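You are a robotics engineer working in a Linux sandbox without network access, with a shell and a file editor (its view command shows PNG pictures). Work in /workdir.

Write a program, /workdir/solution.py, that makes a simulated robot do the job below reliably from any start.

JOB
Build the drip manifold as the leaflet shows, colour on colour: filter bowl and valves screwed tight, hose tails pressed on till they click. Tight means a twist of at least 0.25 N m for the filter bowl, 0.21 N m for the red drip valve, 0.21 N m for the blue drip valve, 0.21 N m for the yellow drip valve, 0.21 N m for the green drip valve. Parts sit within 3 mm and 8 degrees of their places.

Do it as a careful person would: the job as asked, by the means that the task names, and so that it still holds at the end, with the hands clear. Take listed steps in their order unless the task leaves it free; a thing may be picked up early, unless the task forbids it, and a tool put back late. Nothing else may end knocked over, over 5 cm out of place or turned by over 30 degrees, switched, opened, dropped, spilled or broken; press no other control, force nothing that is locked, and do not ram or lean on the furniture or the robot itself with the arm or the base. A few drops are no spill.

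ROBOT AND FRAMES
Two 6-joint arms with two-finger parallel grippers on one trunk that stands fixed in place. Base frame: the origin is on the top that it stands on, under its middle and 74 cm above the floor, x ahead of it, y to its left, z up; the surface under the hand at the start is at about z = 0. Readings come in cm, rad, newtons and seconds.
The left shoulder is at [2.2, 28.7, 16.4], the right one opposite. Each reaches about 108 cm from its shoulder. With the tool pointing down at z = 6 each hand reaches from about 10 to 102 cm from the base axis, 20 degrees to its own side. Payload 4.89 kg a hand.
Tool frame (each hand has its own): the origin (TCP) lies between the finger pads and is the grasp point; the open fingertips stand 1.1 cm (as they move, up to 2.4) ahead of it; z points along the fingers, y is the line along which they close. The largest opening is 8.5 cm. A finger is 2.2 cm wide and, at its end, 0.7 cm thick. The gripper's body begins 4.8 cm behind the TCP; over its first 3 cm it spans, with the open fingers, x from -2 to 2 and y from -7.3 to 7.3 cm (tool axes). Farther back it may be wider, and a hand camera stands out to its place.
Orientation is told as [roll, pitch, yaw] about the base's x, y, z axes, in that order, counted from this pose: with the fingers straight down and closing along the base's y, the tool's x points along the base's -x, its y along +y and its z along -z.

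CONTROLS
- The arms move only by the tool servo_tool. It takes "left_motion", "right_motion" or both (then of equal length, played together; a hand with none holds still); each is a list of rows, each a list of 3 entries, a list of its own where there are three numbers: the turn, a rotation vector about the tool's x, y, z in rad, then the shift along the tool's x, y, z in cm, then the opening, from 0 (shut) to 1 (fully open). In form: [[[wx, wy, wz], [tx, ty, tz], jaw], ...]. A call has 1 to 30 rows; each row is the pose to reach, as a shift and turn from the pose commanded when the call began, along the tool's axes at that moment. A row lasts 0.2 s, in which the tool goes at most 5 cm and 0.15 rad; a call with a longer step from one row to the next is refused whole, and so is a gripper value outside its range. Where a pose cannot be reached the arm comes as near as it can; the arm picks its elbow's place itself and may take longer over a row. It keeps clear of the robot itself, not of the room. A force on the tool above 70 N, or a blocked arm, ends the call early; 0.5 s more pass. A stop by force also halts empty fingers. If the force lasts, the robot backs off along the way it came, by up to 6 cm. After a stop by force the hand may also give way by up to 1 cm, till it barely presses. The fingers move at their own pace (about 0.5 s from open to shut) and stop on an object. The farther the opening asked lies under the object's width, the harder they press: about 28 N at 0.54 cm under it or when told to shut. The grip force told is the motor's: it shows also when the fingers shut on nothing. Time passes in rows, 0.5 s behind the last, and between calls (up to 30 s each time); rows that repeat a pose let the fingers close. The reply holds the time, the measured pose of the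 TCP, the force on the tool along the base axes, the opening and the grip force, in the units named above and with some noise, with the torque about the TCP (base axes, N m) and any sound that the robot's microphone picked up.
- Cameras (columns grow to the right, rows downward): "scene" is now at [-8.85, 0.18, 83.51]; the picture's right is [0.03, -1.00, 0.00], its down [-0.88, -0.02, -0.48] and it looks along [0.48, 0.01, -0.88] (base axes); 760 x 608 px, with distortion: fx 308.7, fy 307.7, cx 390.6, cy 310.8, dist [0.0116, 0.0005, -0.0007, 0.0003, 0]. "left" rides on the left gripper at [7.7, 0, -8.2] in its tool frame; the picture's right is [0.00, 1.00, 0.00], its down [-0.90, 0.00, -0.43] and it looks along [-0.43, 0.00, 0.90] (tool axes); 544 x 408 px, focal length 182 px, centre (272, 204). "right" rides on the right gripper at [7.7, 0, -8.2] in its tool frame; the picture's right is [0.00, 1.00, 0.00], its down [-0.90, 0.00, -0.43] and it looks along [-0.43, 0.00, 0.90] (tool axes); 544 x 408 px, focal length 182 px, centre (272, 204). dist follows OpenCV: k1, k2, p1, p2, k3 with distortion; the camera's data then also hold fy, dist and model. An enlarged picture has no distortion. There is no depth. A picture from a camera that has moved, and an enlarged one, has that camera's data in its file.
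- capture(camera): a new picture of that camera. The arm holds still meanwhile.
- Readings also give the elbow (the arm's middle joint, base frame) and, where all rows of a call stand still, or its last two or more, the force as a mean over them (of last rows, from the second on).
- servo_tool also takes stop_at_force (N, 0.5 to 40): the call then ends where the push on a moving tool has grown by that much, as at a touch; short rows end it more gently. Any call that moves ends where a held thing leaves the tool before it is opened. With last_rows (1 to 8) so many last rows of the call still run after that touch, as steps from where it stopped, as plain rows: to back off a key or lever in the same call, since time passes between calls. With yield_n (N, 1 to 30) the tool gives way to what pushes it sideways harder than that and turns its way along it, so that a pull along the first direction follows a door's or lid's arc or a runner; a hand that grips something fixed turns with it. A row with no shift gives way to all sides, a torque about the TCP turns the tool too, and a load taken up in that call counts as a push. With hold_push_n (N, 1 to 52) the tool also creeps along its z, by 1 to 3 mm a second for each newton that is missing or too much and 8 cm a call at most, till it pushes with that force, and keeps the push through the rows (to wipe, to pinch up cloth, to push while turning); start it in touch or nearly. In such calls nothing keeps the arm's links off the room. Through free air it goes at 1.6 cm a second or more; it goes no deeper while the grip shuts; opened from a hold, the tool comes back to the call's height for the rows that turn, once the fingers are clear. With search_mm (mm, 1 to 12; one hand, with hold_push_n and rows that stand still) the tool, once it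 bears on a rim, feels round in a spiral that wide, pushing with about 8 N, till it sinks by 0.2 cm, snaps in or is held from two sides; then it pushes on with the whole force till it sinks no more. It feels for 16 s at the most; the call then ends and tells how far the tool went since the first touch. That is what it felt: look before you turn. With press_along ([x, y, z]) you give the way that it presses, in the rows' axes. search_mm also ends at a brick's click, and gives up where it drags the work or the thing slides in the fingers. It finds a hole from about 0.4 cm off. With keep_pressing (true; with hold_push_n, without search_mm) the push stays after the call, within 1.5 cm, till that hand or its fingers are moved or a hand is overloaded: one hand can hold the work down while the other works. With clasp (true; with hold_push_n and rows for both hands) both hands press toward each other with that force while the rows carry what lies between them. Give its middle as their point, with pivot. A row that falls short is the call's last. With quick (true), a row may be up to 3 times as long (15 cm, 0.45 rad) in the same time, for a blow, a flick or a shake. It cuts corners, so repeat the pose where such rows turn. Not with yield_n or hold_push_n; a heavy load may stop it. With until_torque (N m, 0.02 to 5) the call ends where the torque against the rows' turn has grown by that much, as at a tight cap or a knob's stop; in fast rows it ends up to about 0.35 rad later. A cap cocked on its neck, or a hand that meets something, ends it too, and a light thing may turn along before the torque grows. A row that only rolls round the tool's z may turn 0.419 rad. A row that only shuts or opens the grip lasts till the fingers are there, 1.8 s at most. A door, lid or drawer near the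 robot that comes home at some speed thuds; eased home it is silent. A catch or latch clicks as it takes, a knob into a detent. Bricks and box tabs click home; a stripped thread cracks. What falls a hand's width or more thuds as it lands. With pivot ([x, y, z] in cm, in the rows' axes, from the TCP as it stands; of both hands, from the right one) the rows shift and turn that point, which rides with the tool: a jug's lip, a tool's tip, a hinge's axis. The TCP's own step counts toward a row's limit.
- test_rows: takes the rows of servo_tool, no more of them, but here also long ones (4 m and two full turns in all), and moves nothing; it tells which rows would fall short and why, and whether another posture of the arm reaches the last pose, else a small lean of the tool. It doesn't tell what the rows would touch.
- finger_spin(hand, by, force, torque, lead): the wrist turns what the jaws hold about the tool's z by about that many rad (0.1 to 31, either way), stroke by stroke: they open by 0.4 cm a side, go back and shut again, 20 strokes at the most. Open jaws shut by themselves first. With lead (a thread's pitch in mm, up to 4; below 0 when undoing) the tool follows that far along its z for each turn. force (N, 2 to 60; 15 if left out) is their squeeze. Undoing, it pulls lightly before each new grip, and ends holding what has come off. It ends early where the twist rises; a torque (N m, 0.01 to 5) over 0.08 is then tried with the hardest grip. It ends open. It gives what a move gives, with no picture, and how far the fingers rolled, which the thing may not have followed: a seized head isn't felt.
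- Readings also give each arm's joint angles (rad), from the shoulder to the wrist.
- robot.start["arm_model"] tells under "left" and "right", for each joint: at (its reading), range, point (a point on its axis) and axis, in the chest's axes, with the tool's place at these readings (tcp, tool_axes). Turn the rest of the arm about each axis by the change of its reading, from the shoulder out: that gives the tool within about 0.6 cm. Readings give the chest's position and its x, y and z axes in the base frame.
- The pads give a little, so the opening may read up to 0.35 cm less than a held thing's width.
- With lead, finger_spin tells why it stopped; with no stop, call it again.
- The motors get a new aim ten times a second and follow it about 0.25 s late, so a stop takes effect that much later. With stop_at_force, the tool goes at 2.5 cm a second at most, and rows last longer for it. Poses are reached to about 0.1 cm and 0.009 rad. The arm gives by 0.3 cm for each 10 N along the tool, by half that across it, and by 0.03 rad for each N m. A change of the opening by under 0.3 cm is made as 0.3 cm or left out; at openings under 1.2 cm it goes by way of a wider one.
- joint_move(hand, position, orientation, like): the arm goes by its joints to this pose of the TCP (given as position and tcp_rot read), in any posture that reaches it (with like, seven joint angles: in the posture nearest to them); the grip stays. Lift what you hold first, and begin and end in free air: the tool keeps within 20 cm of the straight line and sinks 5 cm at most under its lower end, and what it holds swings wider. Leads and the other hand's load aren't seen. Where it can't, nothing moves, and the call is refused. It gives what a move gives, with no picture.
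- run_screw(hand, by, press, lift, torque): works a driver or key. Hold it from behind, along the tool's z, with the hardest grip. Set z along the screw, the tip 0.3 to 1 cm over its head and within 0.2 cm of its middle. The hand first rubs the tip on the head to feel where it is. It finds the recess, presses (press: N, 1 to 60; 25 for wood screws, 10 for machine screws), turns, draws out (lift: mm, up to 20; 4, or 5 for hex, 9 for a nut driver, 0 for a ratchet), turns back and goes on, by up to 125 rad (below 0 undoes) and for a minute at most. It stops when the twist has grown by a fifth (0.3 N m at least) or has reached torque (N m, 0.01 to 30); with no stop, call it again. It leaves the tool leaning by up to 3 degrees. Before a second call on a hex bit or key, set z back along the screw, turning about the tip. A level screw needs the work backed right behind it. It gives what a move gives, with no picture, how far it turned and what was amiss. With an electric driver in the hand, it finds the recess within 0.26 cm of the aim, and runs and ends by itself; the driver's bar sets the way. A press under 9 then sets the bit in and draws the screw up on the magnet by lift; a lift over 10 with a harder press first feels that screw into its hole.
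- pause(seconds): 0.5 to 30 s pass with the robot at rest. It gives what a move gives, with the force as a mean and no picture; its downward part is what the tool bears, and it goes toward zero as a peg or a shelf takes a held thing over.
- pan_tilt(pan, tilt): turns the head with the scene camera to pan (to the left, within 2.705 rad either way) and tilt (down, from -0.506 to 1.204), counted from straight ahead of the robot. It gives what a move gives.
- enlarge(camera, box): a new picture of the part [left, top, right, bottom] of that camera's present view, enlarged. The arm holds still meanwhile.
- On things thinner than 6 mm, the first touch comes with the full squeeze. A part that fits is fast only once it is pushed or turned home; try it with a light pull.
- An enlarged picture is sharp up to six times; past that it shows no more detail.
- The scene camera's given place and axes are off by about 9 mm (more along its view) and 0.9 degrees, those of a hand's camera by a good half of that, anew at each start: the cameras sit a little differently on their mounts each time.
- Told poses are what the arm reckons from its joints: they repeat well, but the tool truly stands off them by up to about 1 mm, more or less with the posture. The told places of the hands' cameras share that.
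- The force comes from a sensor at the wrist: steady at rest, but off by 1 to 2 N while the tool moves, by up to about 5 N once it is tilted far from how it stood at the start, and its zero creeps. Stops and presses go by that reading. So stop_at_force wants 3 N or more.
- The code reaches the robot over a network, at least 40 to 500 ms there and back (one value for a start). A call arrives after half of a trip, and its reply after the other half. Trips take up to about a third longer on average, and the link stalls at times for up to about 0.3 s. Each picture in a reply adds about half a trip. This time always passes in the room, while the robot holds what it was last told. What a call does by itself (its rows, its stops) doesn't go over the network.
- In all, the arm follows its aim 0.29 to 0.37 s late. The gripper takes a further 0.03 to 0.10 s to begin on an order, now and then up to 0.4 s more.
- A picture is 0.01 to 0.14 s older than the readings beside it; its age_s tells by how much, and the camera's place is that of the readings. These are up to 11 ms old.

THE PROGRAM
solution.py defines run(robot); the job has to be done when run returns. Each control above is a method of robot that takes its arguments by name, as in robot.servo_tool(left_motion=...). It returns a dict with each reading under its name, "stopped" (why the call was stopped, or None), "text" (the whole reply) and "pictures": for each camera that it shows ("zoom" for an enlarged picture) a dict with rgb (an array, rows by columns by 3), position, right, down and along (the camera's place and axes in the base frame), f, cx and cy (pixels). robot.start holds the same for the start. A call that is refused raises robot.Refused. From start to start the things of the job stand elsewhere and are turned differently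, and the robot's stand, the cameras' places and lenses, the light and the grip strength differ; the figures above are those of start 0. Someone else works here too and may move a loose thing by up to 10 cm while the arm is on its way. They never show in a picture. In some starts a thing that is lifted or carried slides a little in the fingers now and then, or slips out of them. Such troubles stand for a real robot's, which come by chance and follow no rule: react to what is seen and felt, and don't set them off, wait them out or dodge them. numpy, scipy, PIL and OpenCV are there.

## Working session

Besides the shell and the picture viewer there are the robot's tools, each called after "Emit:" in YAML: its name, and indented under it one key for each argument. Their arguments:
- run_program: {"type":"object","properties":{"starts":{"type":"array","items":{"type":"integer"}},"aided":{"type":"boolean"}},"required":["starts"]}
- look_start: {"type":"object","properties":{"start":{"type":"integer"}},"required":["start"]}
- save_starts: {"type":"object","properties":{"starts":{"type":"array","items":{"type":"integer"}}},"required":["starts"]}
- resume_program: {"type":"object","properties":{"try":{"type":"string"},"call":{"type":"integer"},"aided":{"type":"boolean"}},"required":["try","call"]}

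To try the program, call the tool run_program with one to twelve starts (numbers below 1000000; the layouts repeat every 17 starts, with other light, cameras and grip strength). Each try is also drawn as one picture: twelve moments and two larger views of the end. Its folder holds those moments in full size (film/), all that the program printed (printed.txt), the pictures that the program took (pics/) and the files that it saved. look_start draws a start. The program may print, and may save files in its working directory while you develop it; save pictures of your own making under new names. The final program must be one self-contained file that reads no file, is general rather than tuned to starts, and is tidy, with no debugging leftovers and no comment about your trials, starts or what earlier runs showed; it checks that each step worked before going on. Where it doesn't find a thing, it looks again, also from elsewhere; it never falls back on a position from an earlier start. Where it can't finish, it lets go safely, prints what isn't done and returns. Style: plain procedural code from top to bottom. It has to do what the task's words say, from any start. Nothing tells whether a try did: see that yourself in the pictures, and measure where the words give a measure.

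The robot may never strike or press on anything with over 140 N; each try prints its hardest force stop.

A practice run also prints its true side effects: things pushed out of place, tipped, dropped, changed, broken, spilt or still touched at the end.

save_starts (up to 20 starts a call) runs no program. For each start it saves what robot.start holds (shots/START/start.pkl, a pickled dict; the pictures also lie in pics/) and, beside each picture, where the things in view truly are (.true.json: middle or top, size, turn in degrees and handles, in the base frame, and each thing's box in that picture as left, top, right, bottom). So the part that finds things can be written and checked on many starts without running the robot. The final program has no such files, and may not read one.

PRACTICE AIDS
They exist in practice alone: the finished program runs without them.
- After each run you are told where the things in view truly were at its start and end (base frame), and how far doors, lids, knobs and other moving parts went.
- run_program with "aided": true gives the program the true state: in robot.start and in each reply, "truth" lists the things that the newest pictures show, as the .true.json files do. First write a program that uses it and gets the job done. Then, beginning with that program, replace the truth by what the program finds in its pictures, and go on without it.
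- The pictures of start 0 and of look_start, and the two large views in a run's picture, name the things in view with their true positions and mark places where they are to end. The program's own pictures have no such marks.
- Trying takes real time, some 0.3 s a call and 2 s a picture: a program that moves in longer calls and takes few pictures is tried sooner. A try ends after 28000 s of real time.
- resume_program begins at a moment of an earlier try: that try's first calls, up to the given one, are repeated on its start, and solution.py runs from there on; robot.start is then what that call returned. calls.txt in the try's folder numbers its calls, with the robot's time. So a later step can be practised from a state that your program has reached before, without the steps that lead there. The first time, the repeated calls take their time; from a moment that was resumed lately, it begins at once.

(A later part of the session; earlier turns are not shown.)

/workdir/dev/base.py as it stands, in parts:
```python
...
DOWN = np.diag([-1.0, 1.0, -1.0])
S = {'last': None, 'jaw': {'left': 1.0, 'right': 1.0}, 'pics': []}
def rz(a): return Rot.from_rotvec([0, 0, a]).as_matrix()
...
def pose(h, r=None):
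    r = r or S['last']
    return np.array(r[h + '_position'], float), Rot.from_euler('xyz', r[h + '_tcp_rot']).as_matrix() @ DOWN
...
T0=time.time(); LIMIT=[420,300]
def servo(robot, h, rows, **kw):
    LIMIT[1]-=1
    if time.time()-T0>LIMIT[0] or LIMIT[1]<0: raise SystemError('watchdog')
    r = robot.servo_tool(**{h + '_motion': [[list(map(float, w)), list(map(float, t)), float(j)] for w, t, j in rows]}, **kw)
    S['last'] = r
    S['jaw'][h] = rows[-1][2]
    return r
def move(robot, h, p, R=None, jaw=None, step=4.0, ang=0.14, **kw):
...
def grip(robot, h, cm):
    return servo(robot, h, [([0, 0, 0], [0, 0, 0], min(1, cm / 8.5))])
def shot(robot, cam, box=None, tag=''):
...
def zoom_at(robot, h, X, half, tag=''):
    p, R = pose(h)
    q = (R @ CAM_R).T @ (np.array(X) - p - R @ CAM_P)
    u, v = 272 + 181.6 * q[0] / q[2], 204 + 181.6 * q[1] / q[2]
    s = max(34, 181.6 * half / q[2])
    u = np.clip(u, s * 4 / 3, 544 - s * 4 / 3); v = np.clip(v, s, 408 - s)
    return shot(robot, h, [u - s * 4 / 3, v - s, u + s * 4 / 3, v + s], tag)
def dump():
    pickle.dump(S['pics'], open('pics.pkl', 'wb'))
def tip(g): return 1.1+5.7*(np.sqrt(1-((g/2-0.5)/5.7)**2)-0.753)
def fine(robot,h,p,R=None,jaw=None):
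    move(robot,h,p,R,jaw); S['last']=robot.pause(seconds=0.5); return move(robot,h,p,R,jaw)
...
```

View /workdir/pics/s18.png

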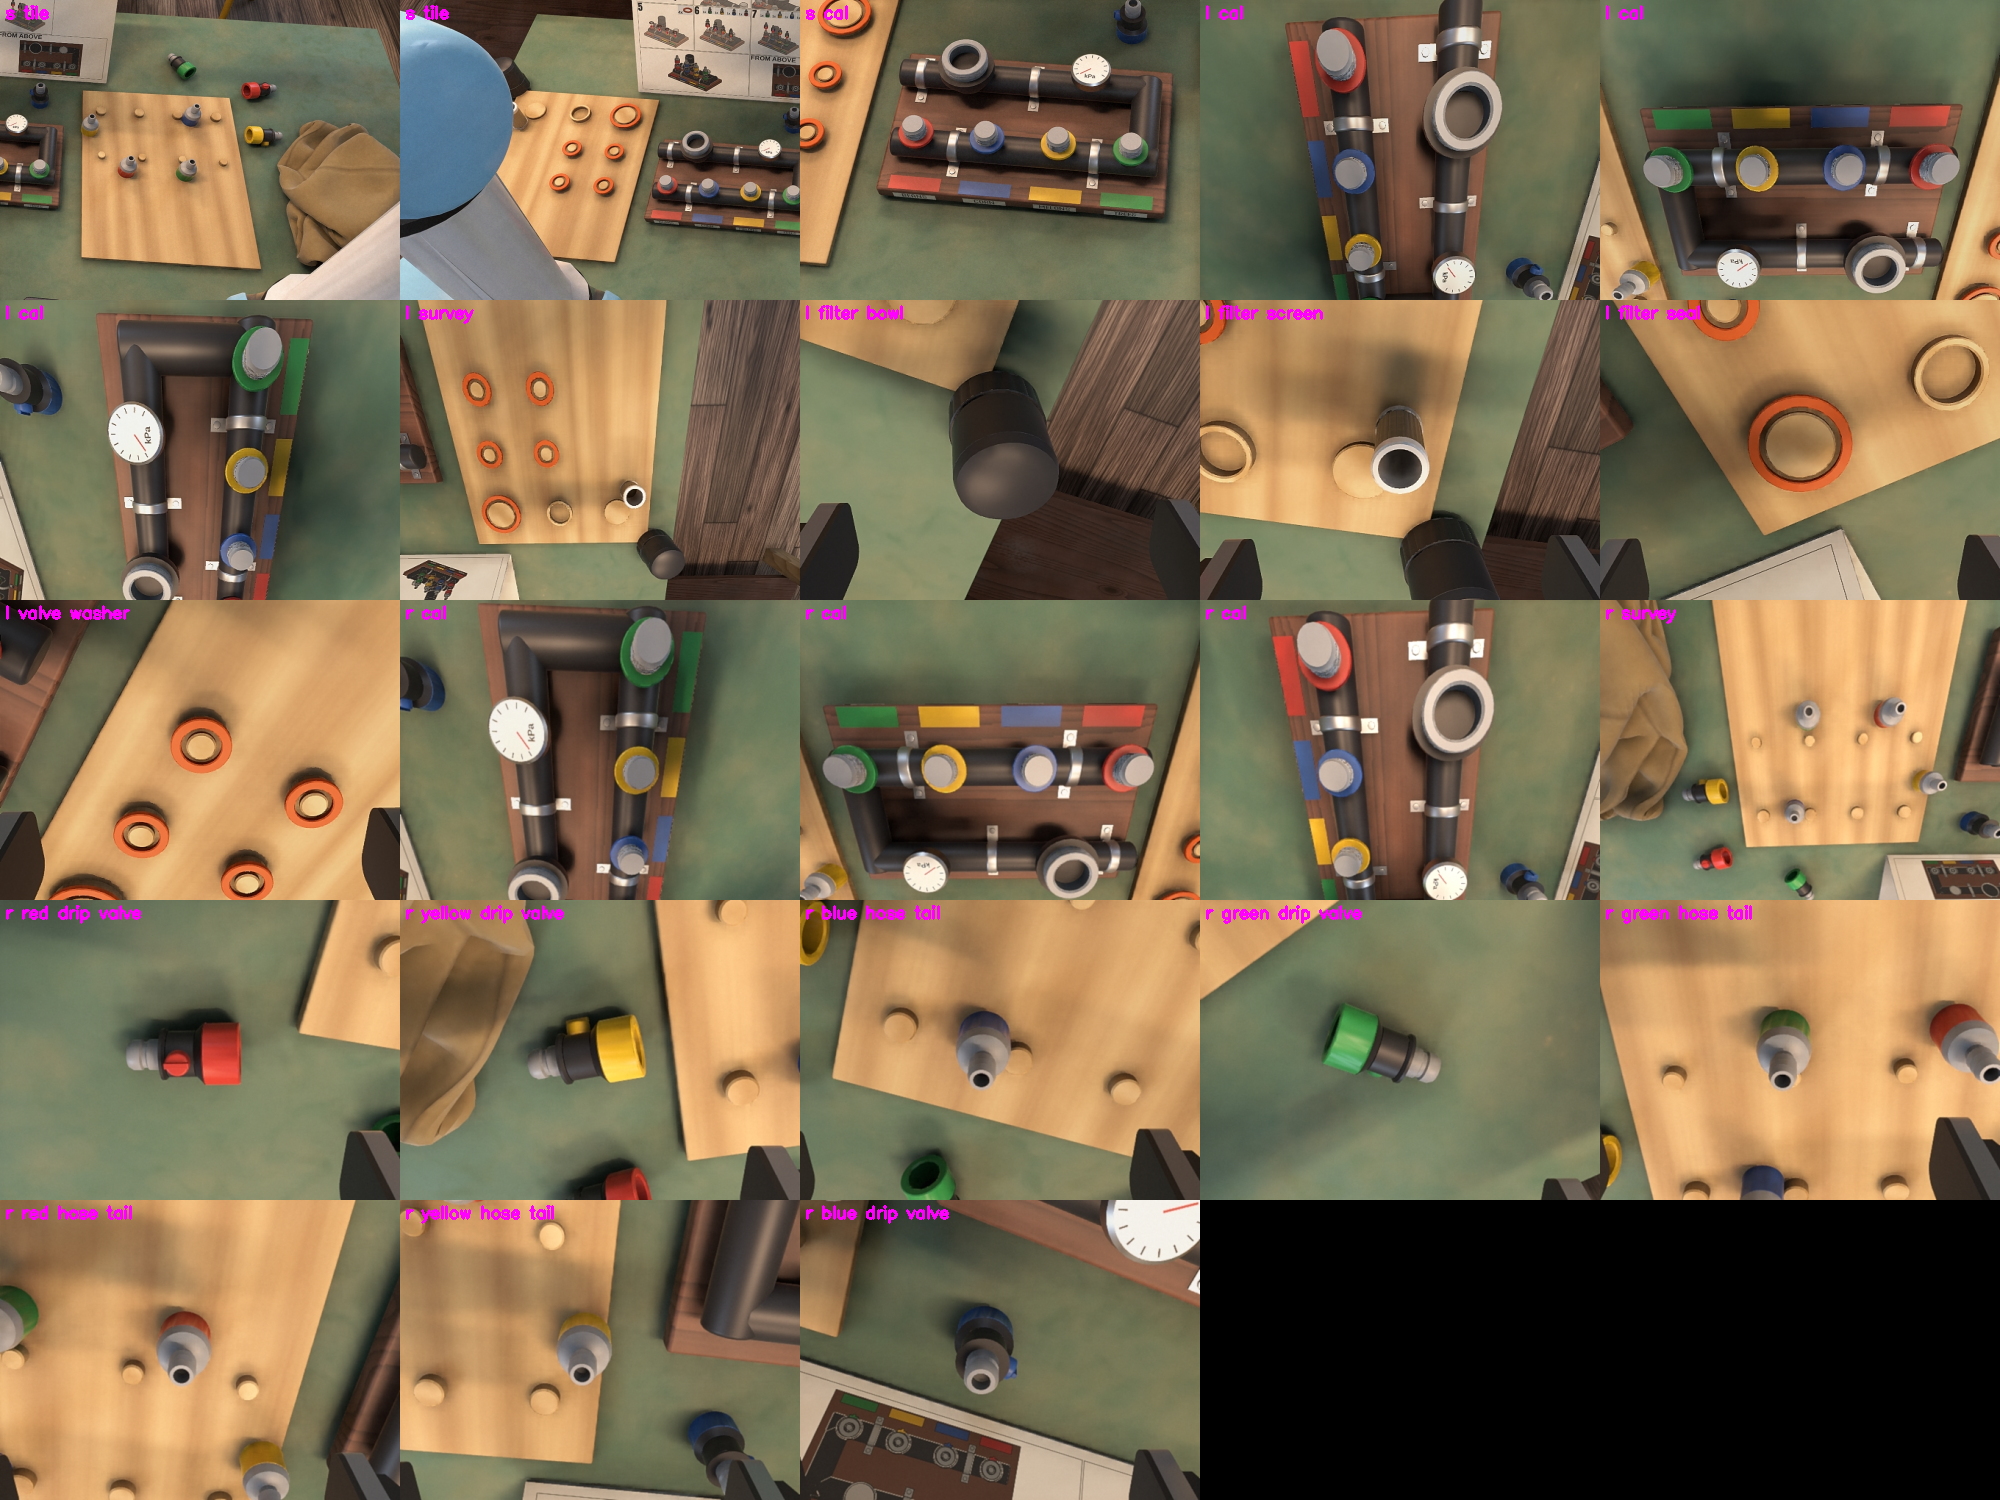

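```bash
cd /workdir && python - <<'E'
import json,glob
for s in range(17):
    T={}
    for f in glob.glob(f'shots/{s}/pics/*.true.json'):
        d=json.load(open(f))
        L=d if isinstance(d,list) else d.get('things',d)
        for t in L: T[t['name']]=t
    out=[]
    for n,t in sorted(T.items()):
        if 'washer' in n or 'seal' in n: continue
        sh=''.join(w[0] for w in n.split()) if ('valve' in n or 'tail' in n) else n.split()[-1]
        c=t.get('centre')
        out.append(f"{sh}({c[0]:.0f},{c[1]:.0f},{c[2]:.1f}"+(f" t{t['tilt']} y{t['yaw']:.0f}" if t['tilt']>2 else '')+')')
    print(s,' '.join(out))
E
```

```text
0 bdv(46,14,2.9) bht(39,-47,1.5 t90 y-9) bowl(34,38,4.3) screen(43,37,3.7) gdv(46,-24,3.8) ght(53,-32,1.4 t90 y-99) board(32,2,4.0) rdv(53,-48,1.4 t97 y114) rht(41,-20,3.4) ydv(36,-34,3.8) yht(35,-26,3.4)
1 bdv(46,3,2.9) bht(44,-24,3.4) bowl(51,57,3.8 t11 y8) screen(42,52,3.7) gdv(57,-23,1.4 t97 y135) ght(33,-22,3.4) board(32,12,4.0) rdv(52,-37,1.5 t96 y-165) rht(32,-12,3.4) ydv(42,-36,1.4 t96 y16) yht(40,-6,3.4)
2 bdv(48,3,2.9) bht(30,-40,3.4) bowl(41,47,4.0 t15 y179) screen(49,34,3.7) gdv(39,-41,3.8) ght(42,-35,3.4) board(32,2,4.0) rdv(44,-30,3.8) rht(28,-25,3.4) ydv(48,-37,3.8) yht(43,-24,3.4)
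3 bdv(46,12,2.9) bht(34,-25,3.4) bowl(36,51,4.3) screen(50,55,3.7) gdv(56,-17,1.4 t96 y89) ght(37,-19,3.4) board(32,12,4.0) rdv(56,-25,1.5 t96 y-140) rht(30,-17,3.4) ydv(43,-30,3.8) yht(36,-11,3.4)
4 bdv(46,-2,2.9) bht(37,-33,3.4) bowl(50,47,3.9 t12 y-15) screen(42,36,3.7) gdv(45,-25,3.8) ght(56,-24,1.3 t104 y-41) board(32,3,4.0) rdv(38,-39,3.8) rht(29,-26,3.4) ydv(57,-39,1.4 t97 y58) yht(39,-21,3.4)
5 bdv(45,-8,3.8) bht(44,-19,3.4) bowl(38,55,4.3) screen(37,47,3.7) gdv(55,-18,1.7 t90 y107) ght(33,-36,1.6 t86 y-179) board(39,13,4.0) rdv(31,-23,3.8) rht(34,-12,3.4) ydv(41,-35,1.4 t96 y6) yht(37,-7,3.4)
6 bdv(46,1,2.9) bht(34,-36,1.5 t87 y-10) screen(51,43,2.8) gdv(59,-11,1.4 t98 y42) ght(42,-24,3.4) board(32,13,4.0) leaflet(62,11,13.3) rdv(46,-11,3.8) rht(41,-16,3.4) ydv(56,-20,1.4 t97 y62) yht(29,-16,3.4)
7 bdv(48,-6,2.9) bht(55,-38,1.3 t104 y96) bowl(38,41,4.3) screen(49,33,3.7) gdv(39,-37,3.8) ght(38,-31,3.4) board(32,2,4.0) rdv(54,-24,1.4 t96 y81) rht(38,-24,3.4) ydv(31,-37,3.8) yht(29,-17,3.4)
8 bdv(48,-7,3.8) bht(55,-23,1.5 t90 y84) bowl(34,55,4.3) screen(49,40,3.7) gdv(42,-17,3.8) ght(36,-37,1.4 t90 y18) board(32,12,4.0) rdv(42,-23,3.8) rht(29,-13,3.4) ydv(50,-38,1.4 t97 y-36) yht(39,-6,3.4)
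9 bdv(48,-19,3.8) bht(30,-28,3.4) bowl(46,47,4.1 t19 y12) screen(31,42,3.7) gdv(34,-34,3.8) ght(56,-27,2.5) board(32,2,4.0) rdv(43,-30,3.8) rht(37,-26,3.4) ydv(47,-41,3.8) yht(34,-21,3.4)
10 bdv(48,-5,3.8) bht(30,-28,3.4) bowl(45,57,4.0 t17 y109) screen(38,51,3.7) gdv(45,-15,3.8) ght(38,-22,3.4) board(32,12,4.0) rdv(48,-21,3.8) rht(39,-10,3.4) ydv(56,-31,1.7 t87 y85) yht(30,-8,3.4)
11 bdv(48,-10,2.9) bht(47,-21,3.4) bowl(46,47,4.0 t14 y91) screen(42,34,3.7) gdv(55,-28,1.5 t97 y-105) ght(38,-28,3.4) board(32,2,4.0) rdv(32,-32,3.8) rht(30,-25,3.4) ydv(46,-40,3.8) yht(30,-19,3.4)
12 bdv(44,-8,1.4 t97 y157) bht(32,-41,3.4) bowl(52,35,3.9 t13 y-72) screen(51,43,2.8) gdv(38,-39,3.8) ght(40,-28,3.4) board(32,3,4.0) rdv(33,-29,3.8) rht(30,-18,3.4) ydv(45,-48,1.4 t97 y24) yht(41,-20,3.4)
13 bdv(46,-9,1.4 t96 y-130) bht(38,-46,1.4 t90 y4) bowl(51,39,4.0 t15 y68) screen(32,39,3.7) gdv(55,-31,1.5 t96 y-123) ght(32,-31,3.4) board(32,2,4.0) rdv(39,-32,3.8) rht(40,-17,3.4) ydv(56,-41,1.4 t96 y114) yht(30,-15,3.4)
14 bdv(48,-9,3.8) bht(38,-21,3.4) screen(49,40,3.7) gdv(31,-27,3.8) ght(48,-28,3.4) board(32,12,4.0) rdv(46,-18,3.8) rht(32,-16,3.4) ydv(42,-31,3.8) yht(39,-8,3.4)
15 bdv(45,18,2.9) bht(54,-32,1.5 t90 y-120) bowl(39,48,4.3) screen(54,55,1.4 t90 y-89) gdv(47,-13,3.8) ght(31,-32,3.4) board(32,12,4.0) rdv(47,-23,3.8) rht(42,-11,3.4) ydv(42,-29,3.8) yht(38,-6,3.4)
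16 bdv(48,-9,3.8) bht(36,-24,3.4) screen(50,52,3.7) gdv(45,-15,3.8) ght(30,-28,3.4) board(32,12,4.0) rdv(55,-25,1.4 t97 y57) rht(34,-13,3.4) ydv(41,-30,3.8) yht(38,-6,3.4)
```

View /workdir/start0/pics/000_scene.png

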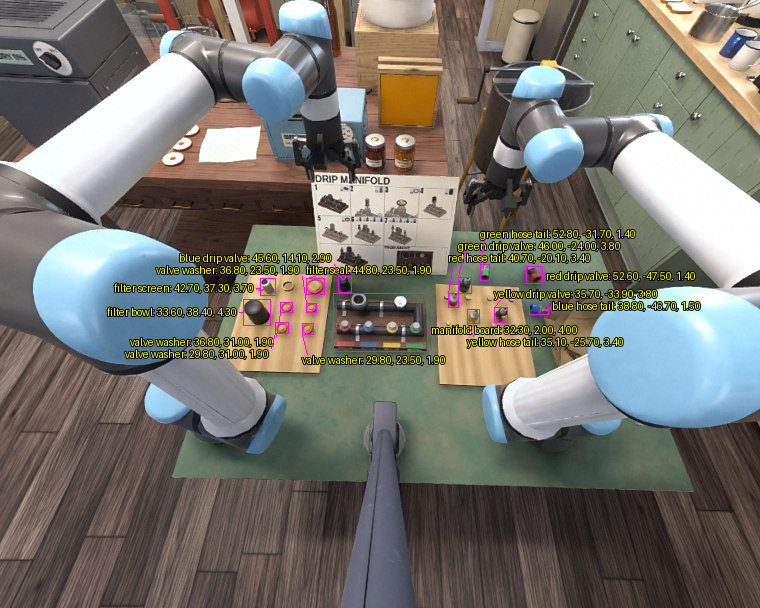

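```bash
cd /workdir && cat > dev/e5.py <<'E'
def truth(robot,name,near=None):
    r=robot.capture(camera='scene'); L=[t for t in r['truth'] if t['name']==name]
    if near is not None: L.sort(key=lambda t:np.linalg.norm(np.array(t['centre'][:2])-near[:2]))
    print('   TRUE',[(t['name'],t['centre'],t['yaw'],t['tilt']) for t in L[:1]]); return L[0] if L else None
def sb(h,tag):
    r=S['last']; extra=[l for l in r['text'].split('\n') if not l.startswith(('left','right','chest','head','time_s'))]
    print(tag,r['time_s'],r[h+'_position'],r[h+'_tcp_rot'],'F',r[h+'_force'],'T',r[h+'_torque'],'g',r[h+'_finger_gap'],r[h+'_finger_force'],r['stopped'],extra,{k:v for k,v in r.items() if 'sound' in k or 'heard' in k})
def pick(robot,h,xy,tipz,w,yaw):
    R=rz(yaw)@DOWN; z=tipz+tip(w)-0.07
    move(robot,h,[*xy,20],R,min(1,(w+1.4)/8.5)); fine(robot,h,[*xy,z+3],R); move(robot,h,[*xy,z],R,stop_at_force=8); grip(robot,h,0); sb(h,'gripped'); move(robot,h,[*xy,21],R)
    return z
def put(robot,h,xy,ztop,zend,yaw):
    R=rz(yaw)@DOWN
    move(robot,h,[*xy,21],R); fine(robot,h,[*xy,ztop+0.6],R); sb(h,'above'); r=move(robot,h,[*xy,zend-0.3],R,stop_at_force=5,step=0.25); sb(h,'down')
    if pose(h)[0][2]>zend+0.35:
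        servo(robot,h,[([0,0,0],[0,0,0],0)]*3,hold_push_n=6,search_mm=4); sb(h,'search')
def screw(robot,h,w,pitch,tmax):
    for k in range(10):
        r=servo(robot,h,[([0,0,np.pi*i/8],[0,0,0],0) for i in range(1,9)],until_torque=0.1,hold_push_n=5); sb(h,'stroke')
        if r['stopped']: break
        j=(w+0.8)/8.5
        servo(robot,h,[([0,0,0],[0,0,0],j)]+[([0,0,-np.pi*i/8],[0,0,0],j) for i in range(1,9)]+[([0,0,-np.pi],[0,0,0],j)],); sb(h,' back'); grip(robot,h,0)
    for k in range(45):
        if S['last'][h+" joints allow a turn about the tool's z of"][0]<0.3:
            j=(w+0.8)/8.5
            servo(robot,h,[([0,0,0],[0,0,0],j)]+[([0,0,-np.pi*i/8],[0,0,0],j) for i in range(1,9)]+[([0,0,-np.pi],[0,0,0],j)],); sb(h,' back'); grip(robot,h,0)
        r=servo(robot,h,[([0,0,0.1],[0,0,0],0)]*2,hold_push_n=14); sb(h,'  step')
        if abs(r[h+'_torque'][2])>tmax or 'crack' in r['text']: break
    grip(robot,h,w+0.8); move(robot,h,pose(h)[0]+[0,0,12])
def run(robot):
    S['last']=robot.start; LIMIT[0]=600; LIMIT[1]=330
    T={t['name']:t for t in robot.start['truth']}; B=np.array(T['manifold board']['centre']); B[2]=0
    c=lambda n:np.array(T[n]['centre'])
    mode={34:0,38:1,50:2,41:3}[int(round(c('filter bowl')[0]))]
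    port=lambda k:(B+[-3.4,k,0])[:2]
    try:
        if mode in(0,3):
            for wxy,k in (((29.8,B[1]+21.5),-3.3),((36.8,B[1]+21.5),-9.9))[:2 if mode==0 else 1]:
                z=pick(robot,'left',wxy,1.6,3.3,0); put(robot,'left',port(k),z-1.7+7.9,z-1.7+6.25,-1.57); grip(robot,'left',4.2); move(robot,'left',[*port(k),20]); truth(robot,'valve washer',port(k))
            move(robot,'left',[40,35,25],DOWN)
            for col,k,tm in ((('yellow',-3.3,0.33),('green',-9.9,0.33)) if mode==0 else (('yellow',-3.3,1.5),)):
                n=col+' drip valve'; yaw=(np.radians(T[n]['yaw']-90)+np.pi/2)%np.pi-np.pi/2
                z=pick(robot,'right',c(n)[:2],0.88+0.95,3.2,yaw); put(robot,'right',port(k),z-0.88+7.9,z-0.88+7.1,2.2); screw(robot,'right',3.2,0.15,tm); truth(robot,n); truth(robot,'manifold board')
            n='yellow hose tail'; z=pick(robot,'right',c(n)[:2],0.88+0.95,2.9,0); R=rz(1.57)@DOWN
            move(robot,'right',[*port(-3.3),21],R); fine(robot,'right',[*port(-3.3),z-0.88+13],R); move(robot,'right',[*port(-3.3),z-0.88+10],R,stop_at_force=4,step=0.25); sb('right','touch'); truth(robot,n)
            for F in (6,10,14,18,22,26,30):
                servo(robot,'right',[([0,0,0],[0,0,0],0)]*6,hold_push_n=F); sb('right','push%d'%F)
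            truth(robot,n); move(robot,'right',pose('right')[0]+[0,0,0.1]); sb('right','relax'); move(robot,'right',pose('right')[0]+[0,0,1.5],step=0.1,stop_at_force=5); sb('right','pull'); truth(robot,n)
            grip(robot,'right',4); move(robot,'right',[*port(-3.3),25]); truth(robot,n)
        if mode==1:
            H=(B+[4.6,6.6,0])[:2]
            z=pick(robot,'left',c('filter screen')[:2],0.88+3.5,2.8,0); put(robot,'left',H,z-0.88+7.65,z-0.88+6.2,0); grip(robot,'left',4); move(robot,'left',[*H,21]); truth(robot,'filter screen')
            z=pick(robot,'left',c('filter seal')[:2],1.6,5.6,0); put(robot,'left',H,z-1.7+7.65,z-1.7+6.2,0); grip(robot,'left',6.5); move(robot,'left',[*H,21]); truth(robot,'filter seal')
            z=pick(robot,'left',c('filter bowl')[:2],0.88+3,5.1,0); put(robot,'left',H,z-0.88+7.65,z-0.88+7.2,1.0); screw(robot,'left',5.1,0.2,1.6); truth(robot,'filter bowl'); truth(robot,'manifold board')
        if mode==2:
            h='right'; move(robot,'left',[45,30,30],DOWN)
            for n,flip,sy in (('yellow drip valve',0,-2),('green hose tail',1,-2)):
                move(robot,h,[*c(n)[:2],14],DOWN); p=zoom_at(robot,h,c(n),6,n)
                im=p['rgb'].astype(float)+5; 
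                m=((im[...,0]>2.2*im[...,2])&(im[...,1]>2*im[...,2])&(im[...,1]>90)) if 'yellow' in n else ((im[...,1]>1.5*im[...,0])&(im[...,1]>1.3*im[...,2])&(im[...,1]>70))
                m[:, :150]=0; m[:,-150:]=0; m[:80]=0; m[-80:]=0
                v,u=np.nonzero(m); d=np.array([p['right'],p['down'],p['along']]).T@[(np.median(u)-p['cx'])/p['f'],(np.median(v)-p['cy'])/p['f'],1]; X=p['position']+d*(2.6-p['position'][2])/d[2]
                ya=np.radians(T[n]['yaw']); print('colour at',X,T[n])
                cand=[rz(ya+k*np.pi/2)[:,0] for k in range(4)]; a=max(cand,key=lambda a:a@(c(n)-X)); print(a,(c(n)-X)/np.linalg.norm((c(n)-X)[:2]))
                L,w=(5.8,3.2) if 'valve' in n else (5.0,2.9)
                g=c(n)-a*(L/2-1.3); xa=-a if flip else a; yaw=np.arctan2(-xa[1],-xa[0]); print('yaw',yaw)
                z=pick(robot,h,g[:2],0.4,w,yaw)
                st=np.array([15.5,sy,z]); R0=rz(np.pi/2)@DOWN
                move(robot,h,[35,-15,21],rz(0.5)@DOWN); move(robot,h,st+[0,0,19],R0); move(robot,h,st+[0,0,1.5],R0); move(robot,h,st-[0,0,0.3],R0,stop_at_force=4,step=0.25); sb(h,'laid')
                grip(robot,h,w+0.9); al=np.radians(55 if flip else 35); a=R0[:,0]*(-1 if flip else 1); up=np.array([0,0,1.]); ax=np.cross(up,a)
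                R1=Rot.from_rotvec(ax*al).as_matrix()@R0; base=np.r_[st[:2],w/2]-a*1.3
                hh=1.5; G=base+a*hh; P1=G-R1[:,2]*(2.35-0.6)
                move(robot,h,P1+[0,0,0.3],R1); sb(h,'tilted'); move(robot,h,P1,R1); grip(robot,h,0); sb(h,'regrip'); truth(robot,n); shot(robot,'scene',[300,330,480,450])
                move(robot,h,P1+[0,0,4],R1); Q=Rot.from_rotvec(-ax*np.radians(95)).as_matrix(); R2=Q@R1; P2=np.r_[st[:2],0]+Q@(P1-base)
                move(robot,h,P2+[0,0,4],R2); sb(h,'swung'); truth(robot,n); move(robot,h,P2-[0,0,0.4],R2,stop_at_force=4,step=0.25); sb(h,'stood'); truth(robot,n); shot(robot,'scene',[300,330,480,450])
                grip(robot,h,w+1.2); move(robot,h,pose(h)[0]-R2[:,2]*5); move(robot,h,st+[0,0,19],R0); t=truth(robot,n)
                if not flip and t['tilt']<5:
                    z=pick(robot,h,t['centre'][:2],0.95,w,1.57); move(robot,h,[35,-15,21],rz(0.5)@DOWN); move(robot,h,[58,-42,21],DOWN); move(robot,h,[58,-42,z+0.1]); grip(robot,h,5); move(robot,h,[58,-42,21])
    finally:
        dump(); print('T1',time.time()-T0)
E
cat dev/base.py dev/e5.py > solution.py; python -c "import solution"; python - <<'E'
import pickle
s=pickle.load(open('/workdir/shots/0/start.pkl','rb'))
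print(s['arm_model']); print([k for k in s])
E
```

```text
{'left': {'at': [0.27733, 0.11327, 0.0, 1.44583, 1.5584, 1.57097, 0.2789], 'range': [[-2.96706, 2.96706], [-1.65806, 1.95477], [0.0, 0.0], [0.03491, 2.86234], [-1.15192, 4.76475], [-2.96706, 2.96706], [-3.05433, 3.05433]], 'point': [[6.0, 42.0, 0.0], [2.22, 28.73, 0.0], [2.22, 28.73, 0.0], [10.43, 40.01, 42.23], [48.13, 29.28, 42.69], [44.66, 17.07, 42.69], [54.27, 14.33, 32.68]], 'axis': [[0.0, 0.0, -1.0], [0.2737, 0.9618, 0.0], [0.0, 0.0, 0.0], [0.2737, 0.9618, 0.0], [-0.2737, -0.9618, 0.0], [0.9618, -0.2737, -0.0007], [0.0006, -0.0003, 1.0]], 'slides': [False, False, False, False, False, False, False], 'tcp': [54.26, 14.34, 18.48], 'tool_axes': [[-1.0, -0.0016, 0.0006], [-0.0016, 1.0, 0.0003], [-0.0006, 0.0003, -1.0]]}, 'right': {'at': [0.09198, -0.06859, 0.0, 1.78181, 1.71356, 1.57027, 0.0918], 'range': [[-2.96706, 2.96706], [-1.65806, 1.95477], [0.0, 0.0], [0.03491, 2.86234], [-1.15192, 4.76475], [-2.96706, 2.96706], [-3.05433, 3.05433]], 'point': [[6.0, -42.0, 0.0], [4.73, -28.26, 0.0], [4.73, -28.26, 0.0], [3.04, -41.57, 42.4], [41.68, -38.01, 36.84], [40.51, -25.36, 36.84], [50.47, -24.44, 26.84]], 'axis': [[0.0, 0.0, 1.0], [-0.0918, 0.9958, 0.0], [0.0, 0.0, 0.0], [-0.0918, 0.9958, 0.0], [0.0918, -0.9958, 0.0], [-0.9958, -0.0918, -0.0003], [0.0002, 0.0005, -1.0]], 'slides': [False, False, False, False, False, False, False], 'tcp': [50.47, -24.43, 12.64], 'tool_axes': [[-1.0, -0.0002, -0.0002], [-0.0002, 1.0, 0.0005], [0.0002, 0.0005, -1.0]]}}
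['stopped', 'text', 'time_s', 'left_position', 'left_tcp_rot', 'left_force', 'left_torque', 'left_finger_gap', 'left_finger_force', 'left_joint angles', 'left_elbow', 'right_position', 'right_tcp_rot', 'right_force', 'right_torque', 'right_finger_gap', 'right_finger_force', 'right_joint angles', 'right_elbow', 'chest position', 'chest axes', 'head pan, tilt', 'pictures', 'arm_model']
```

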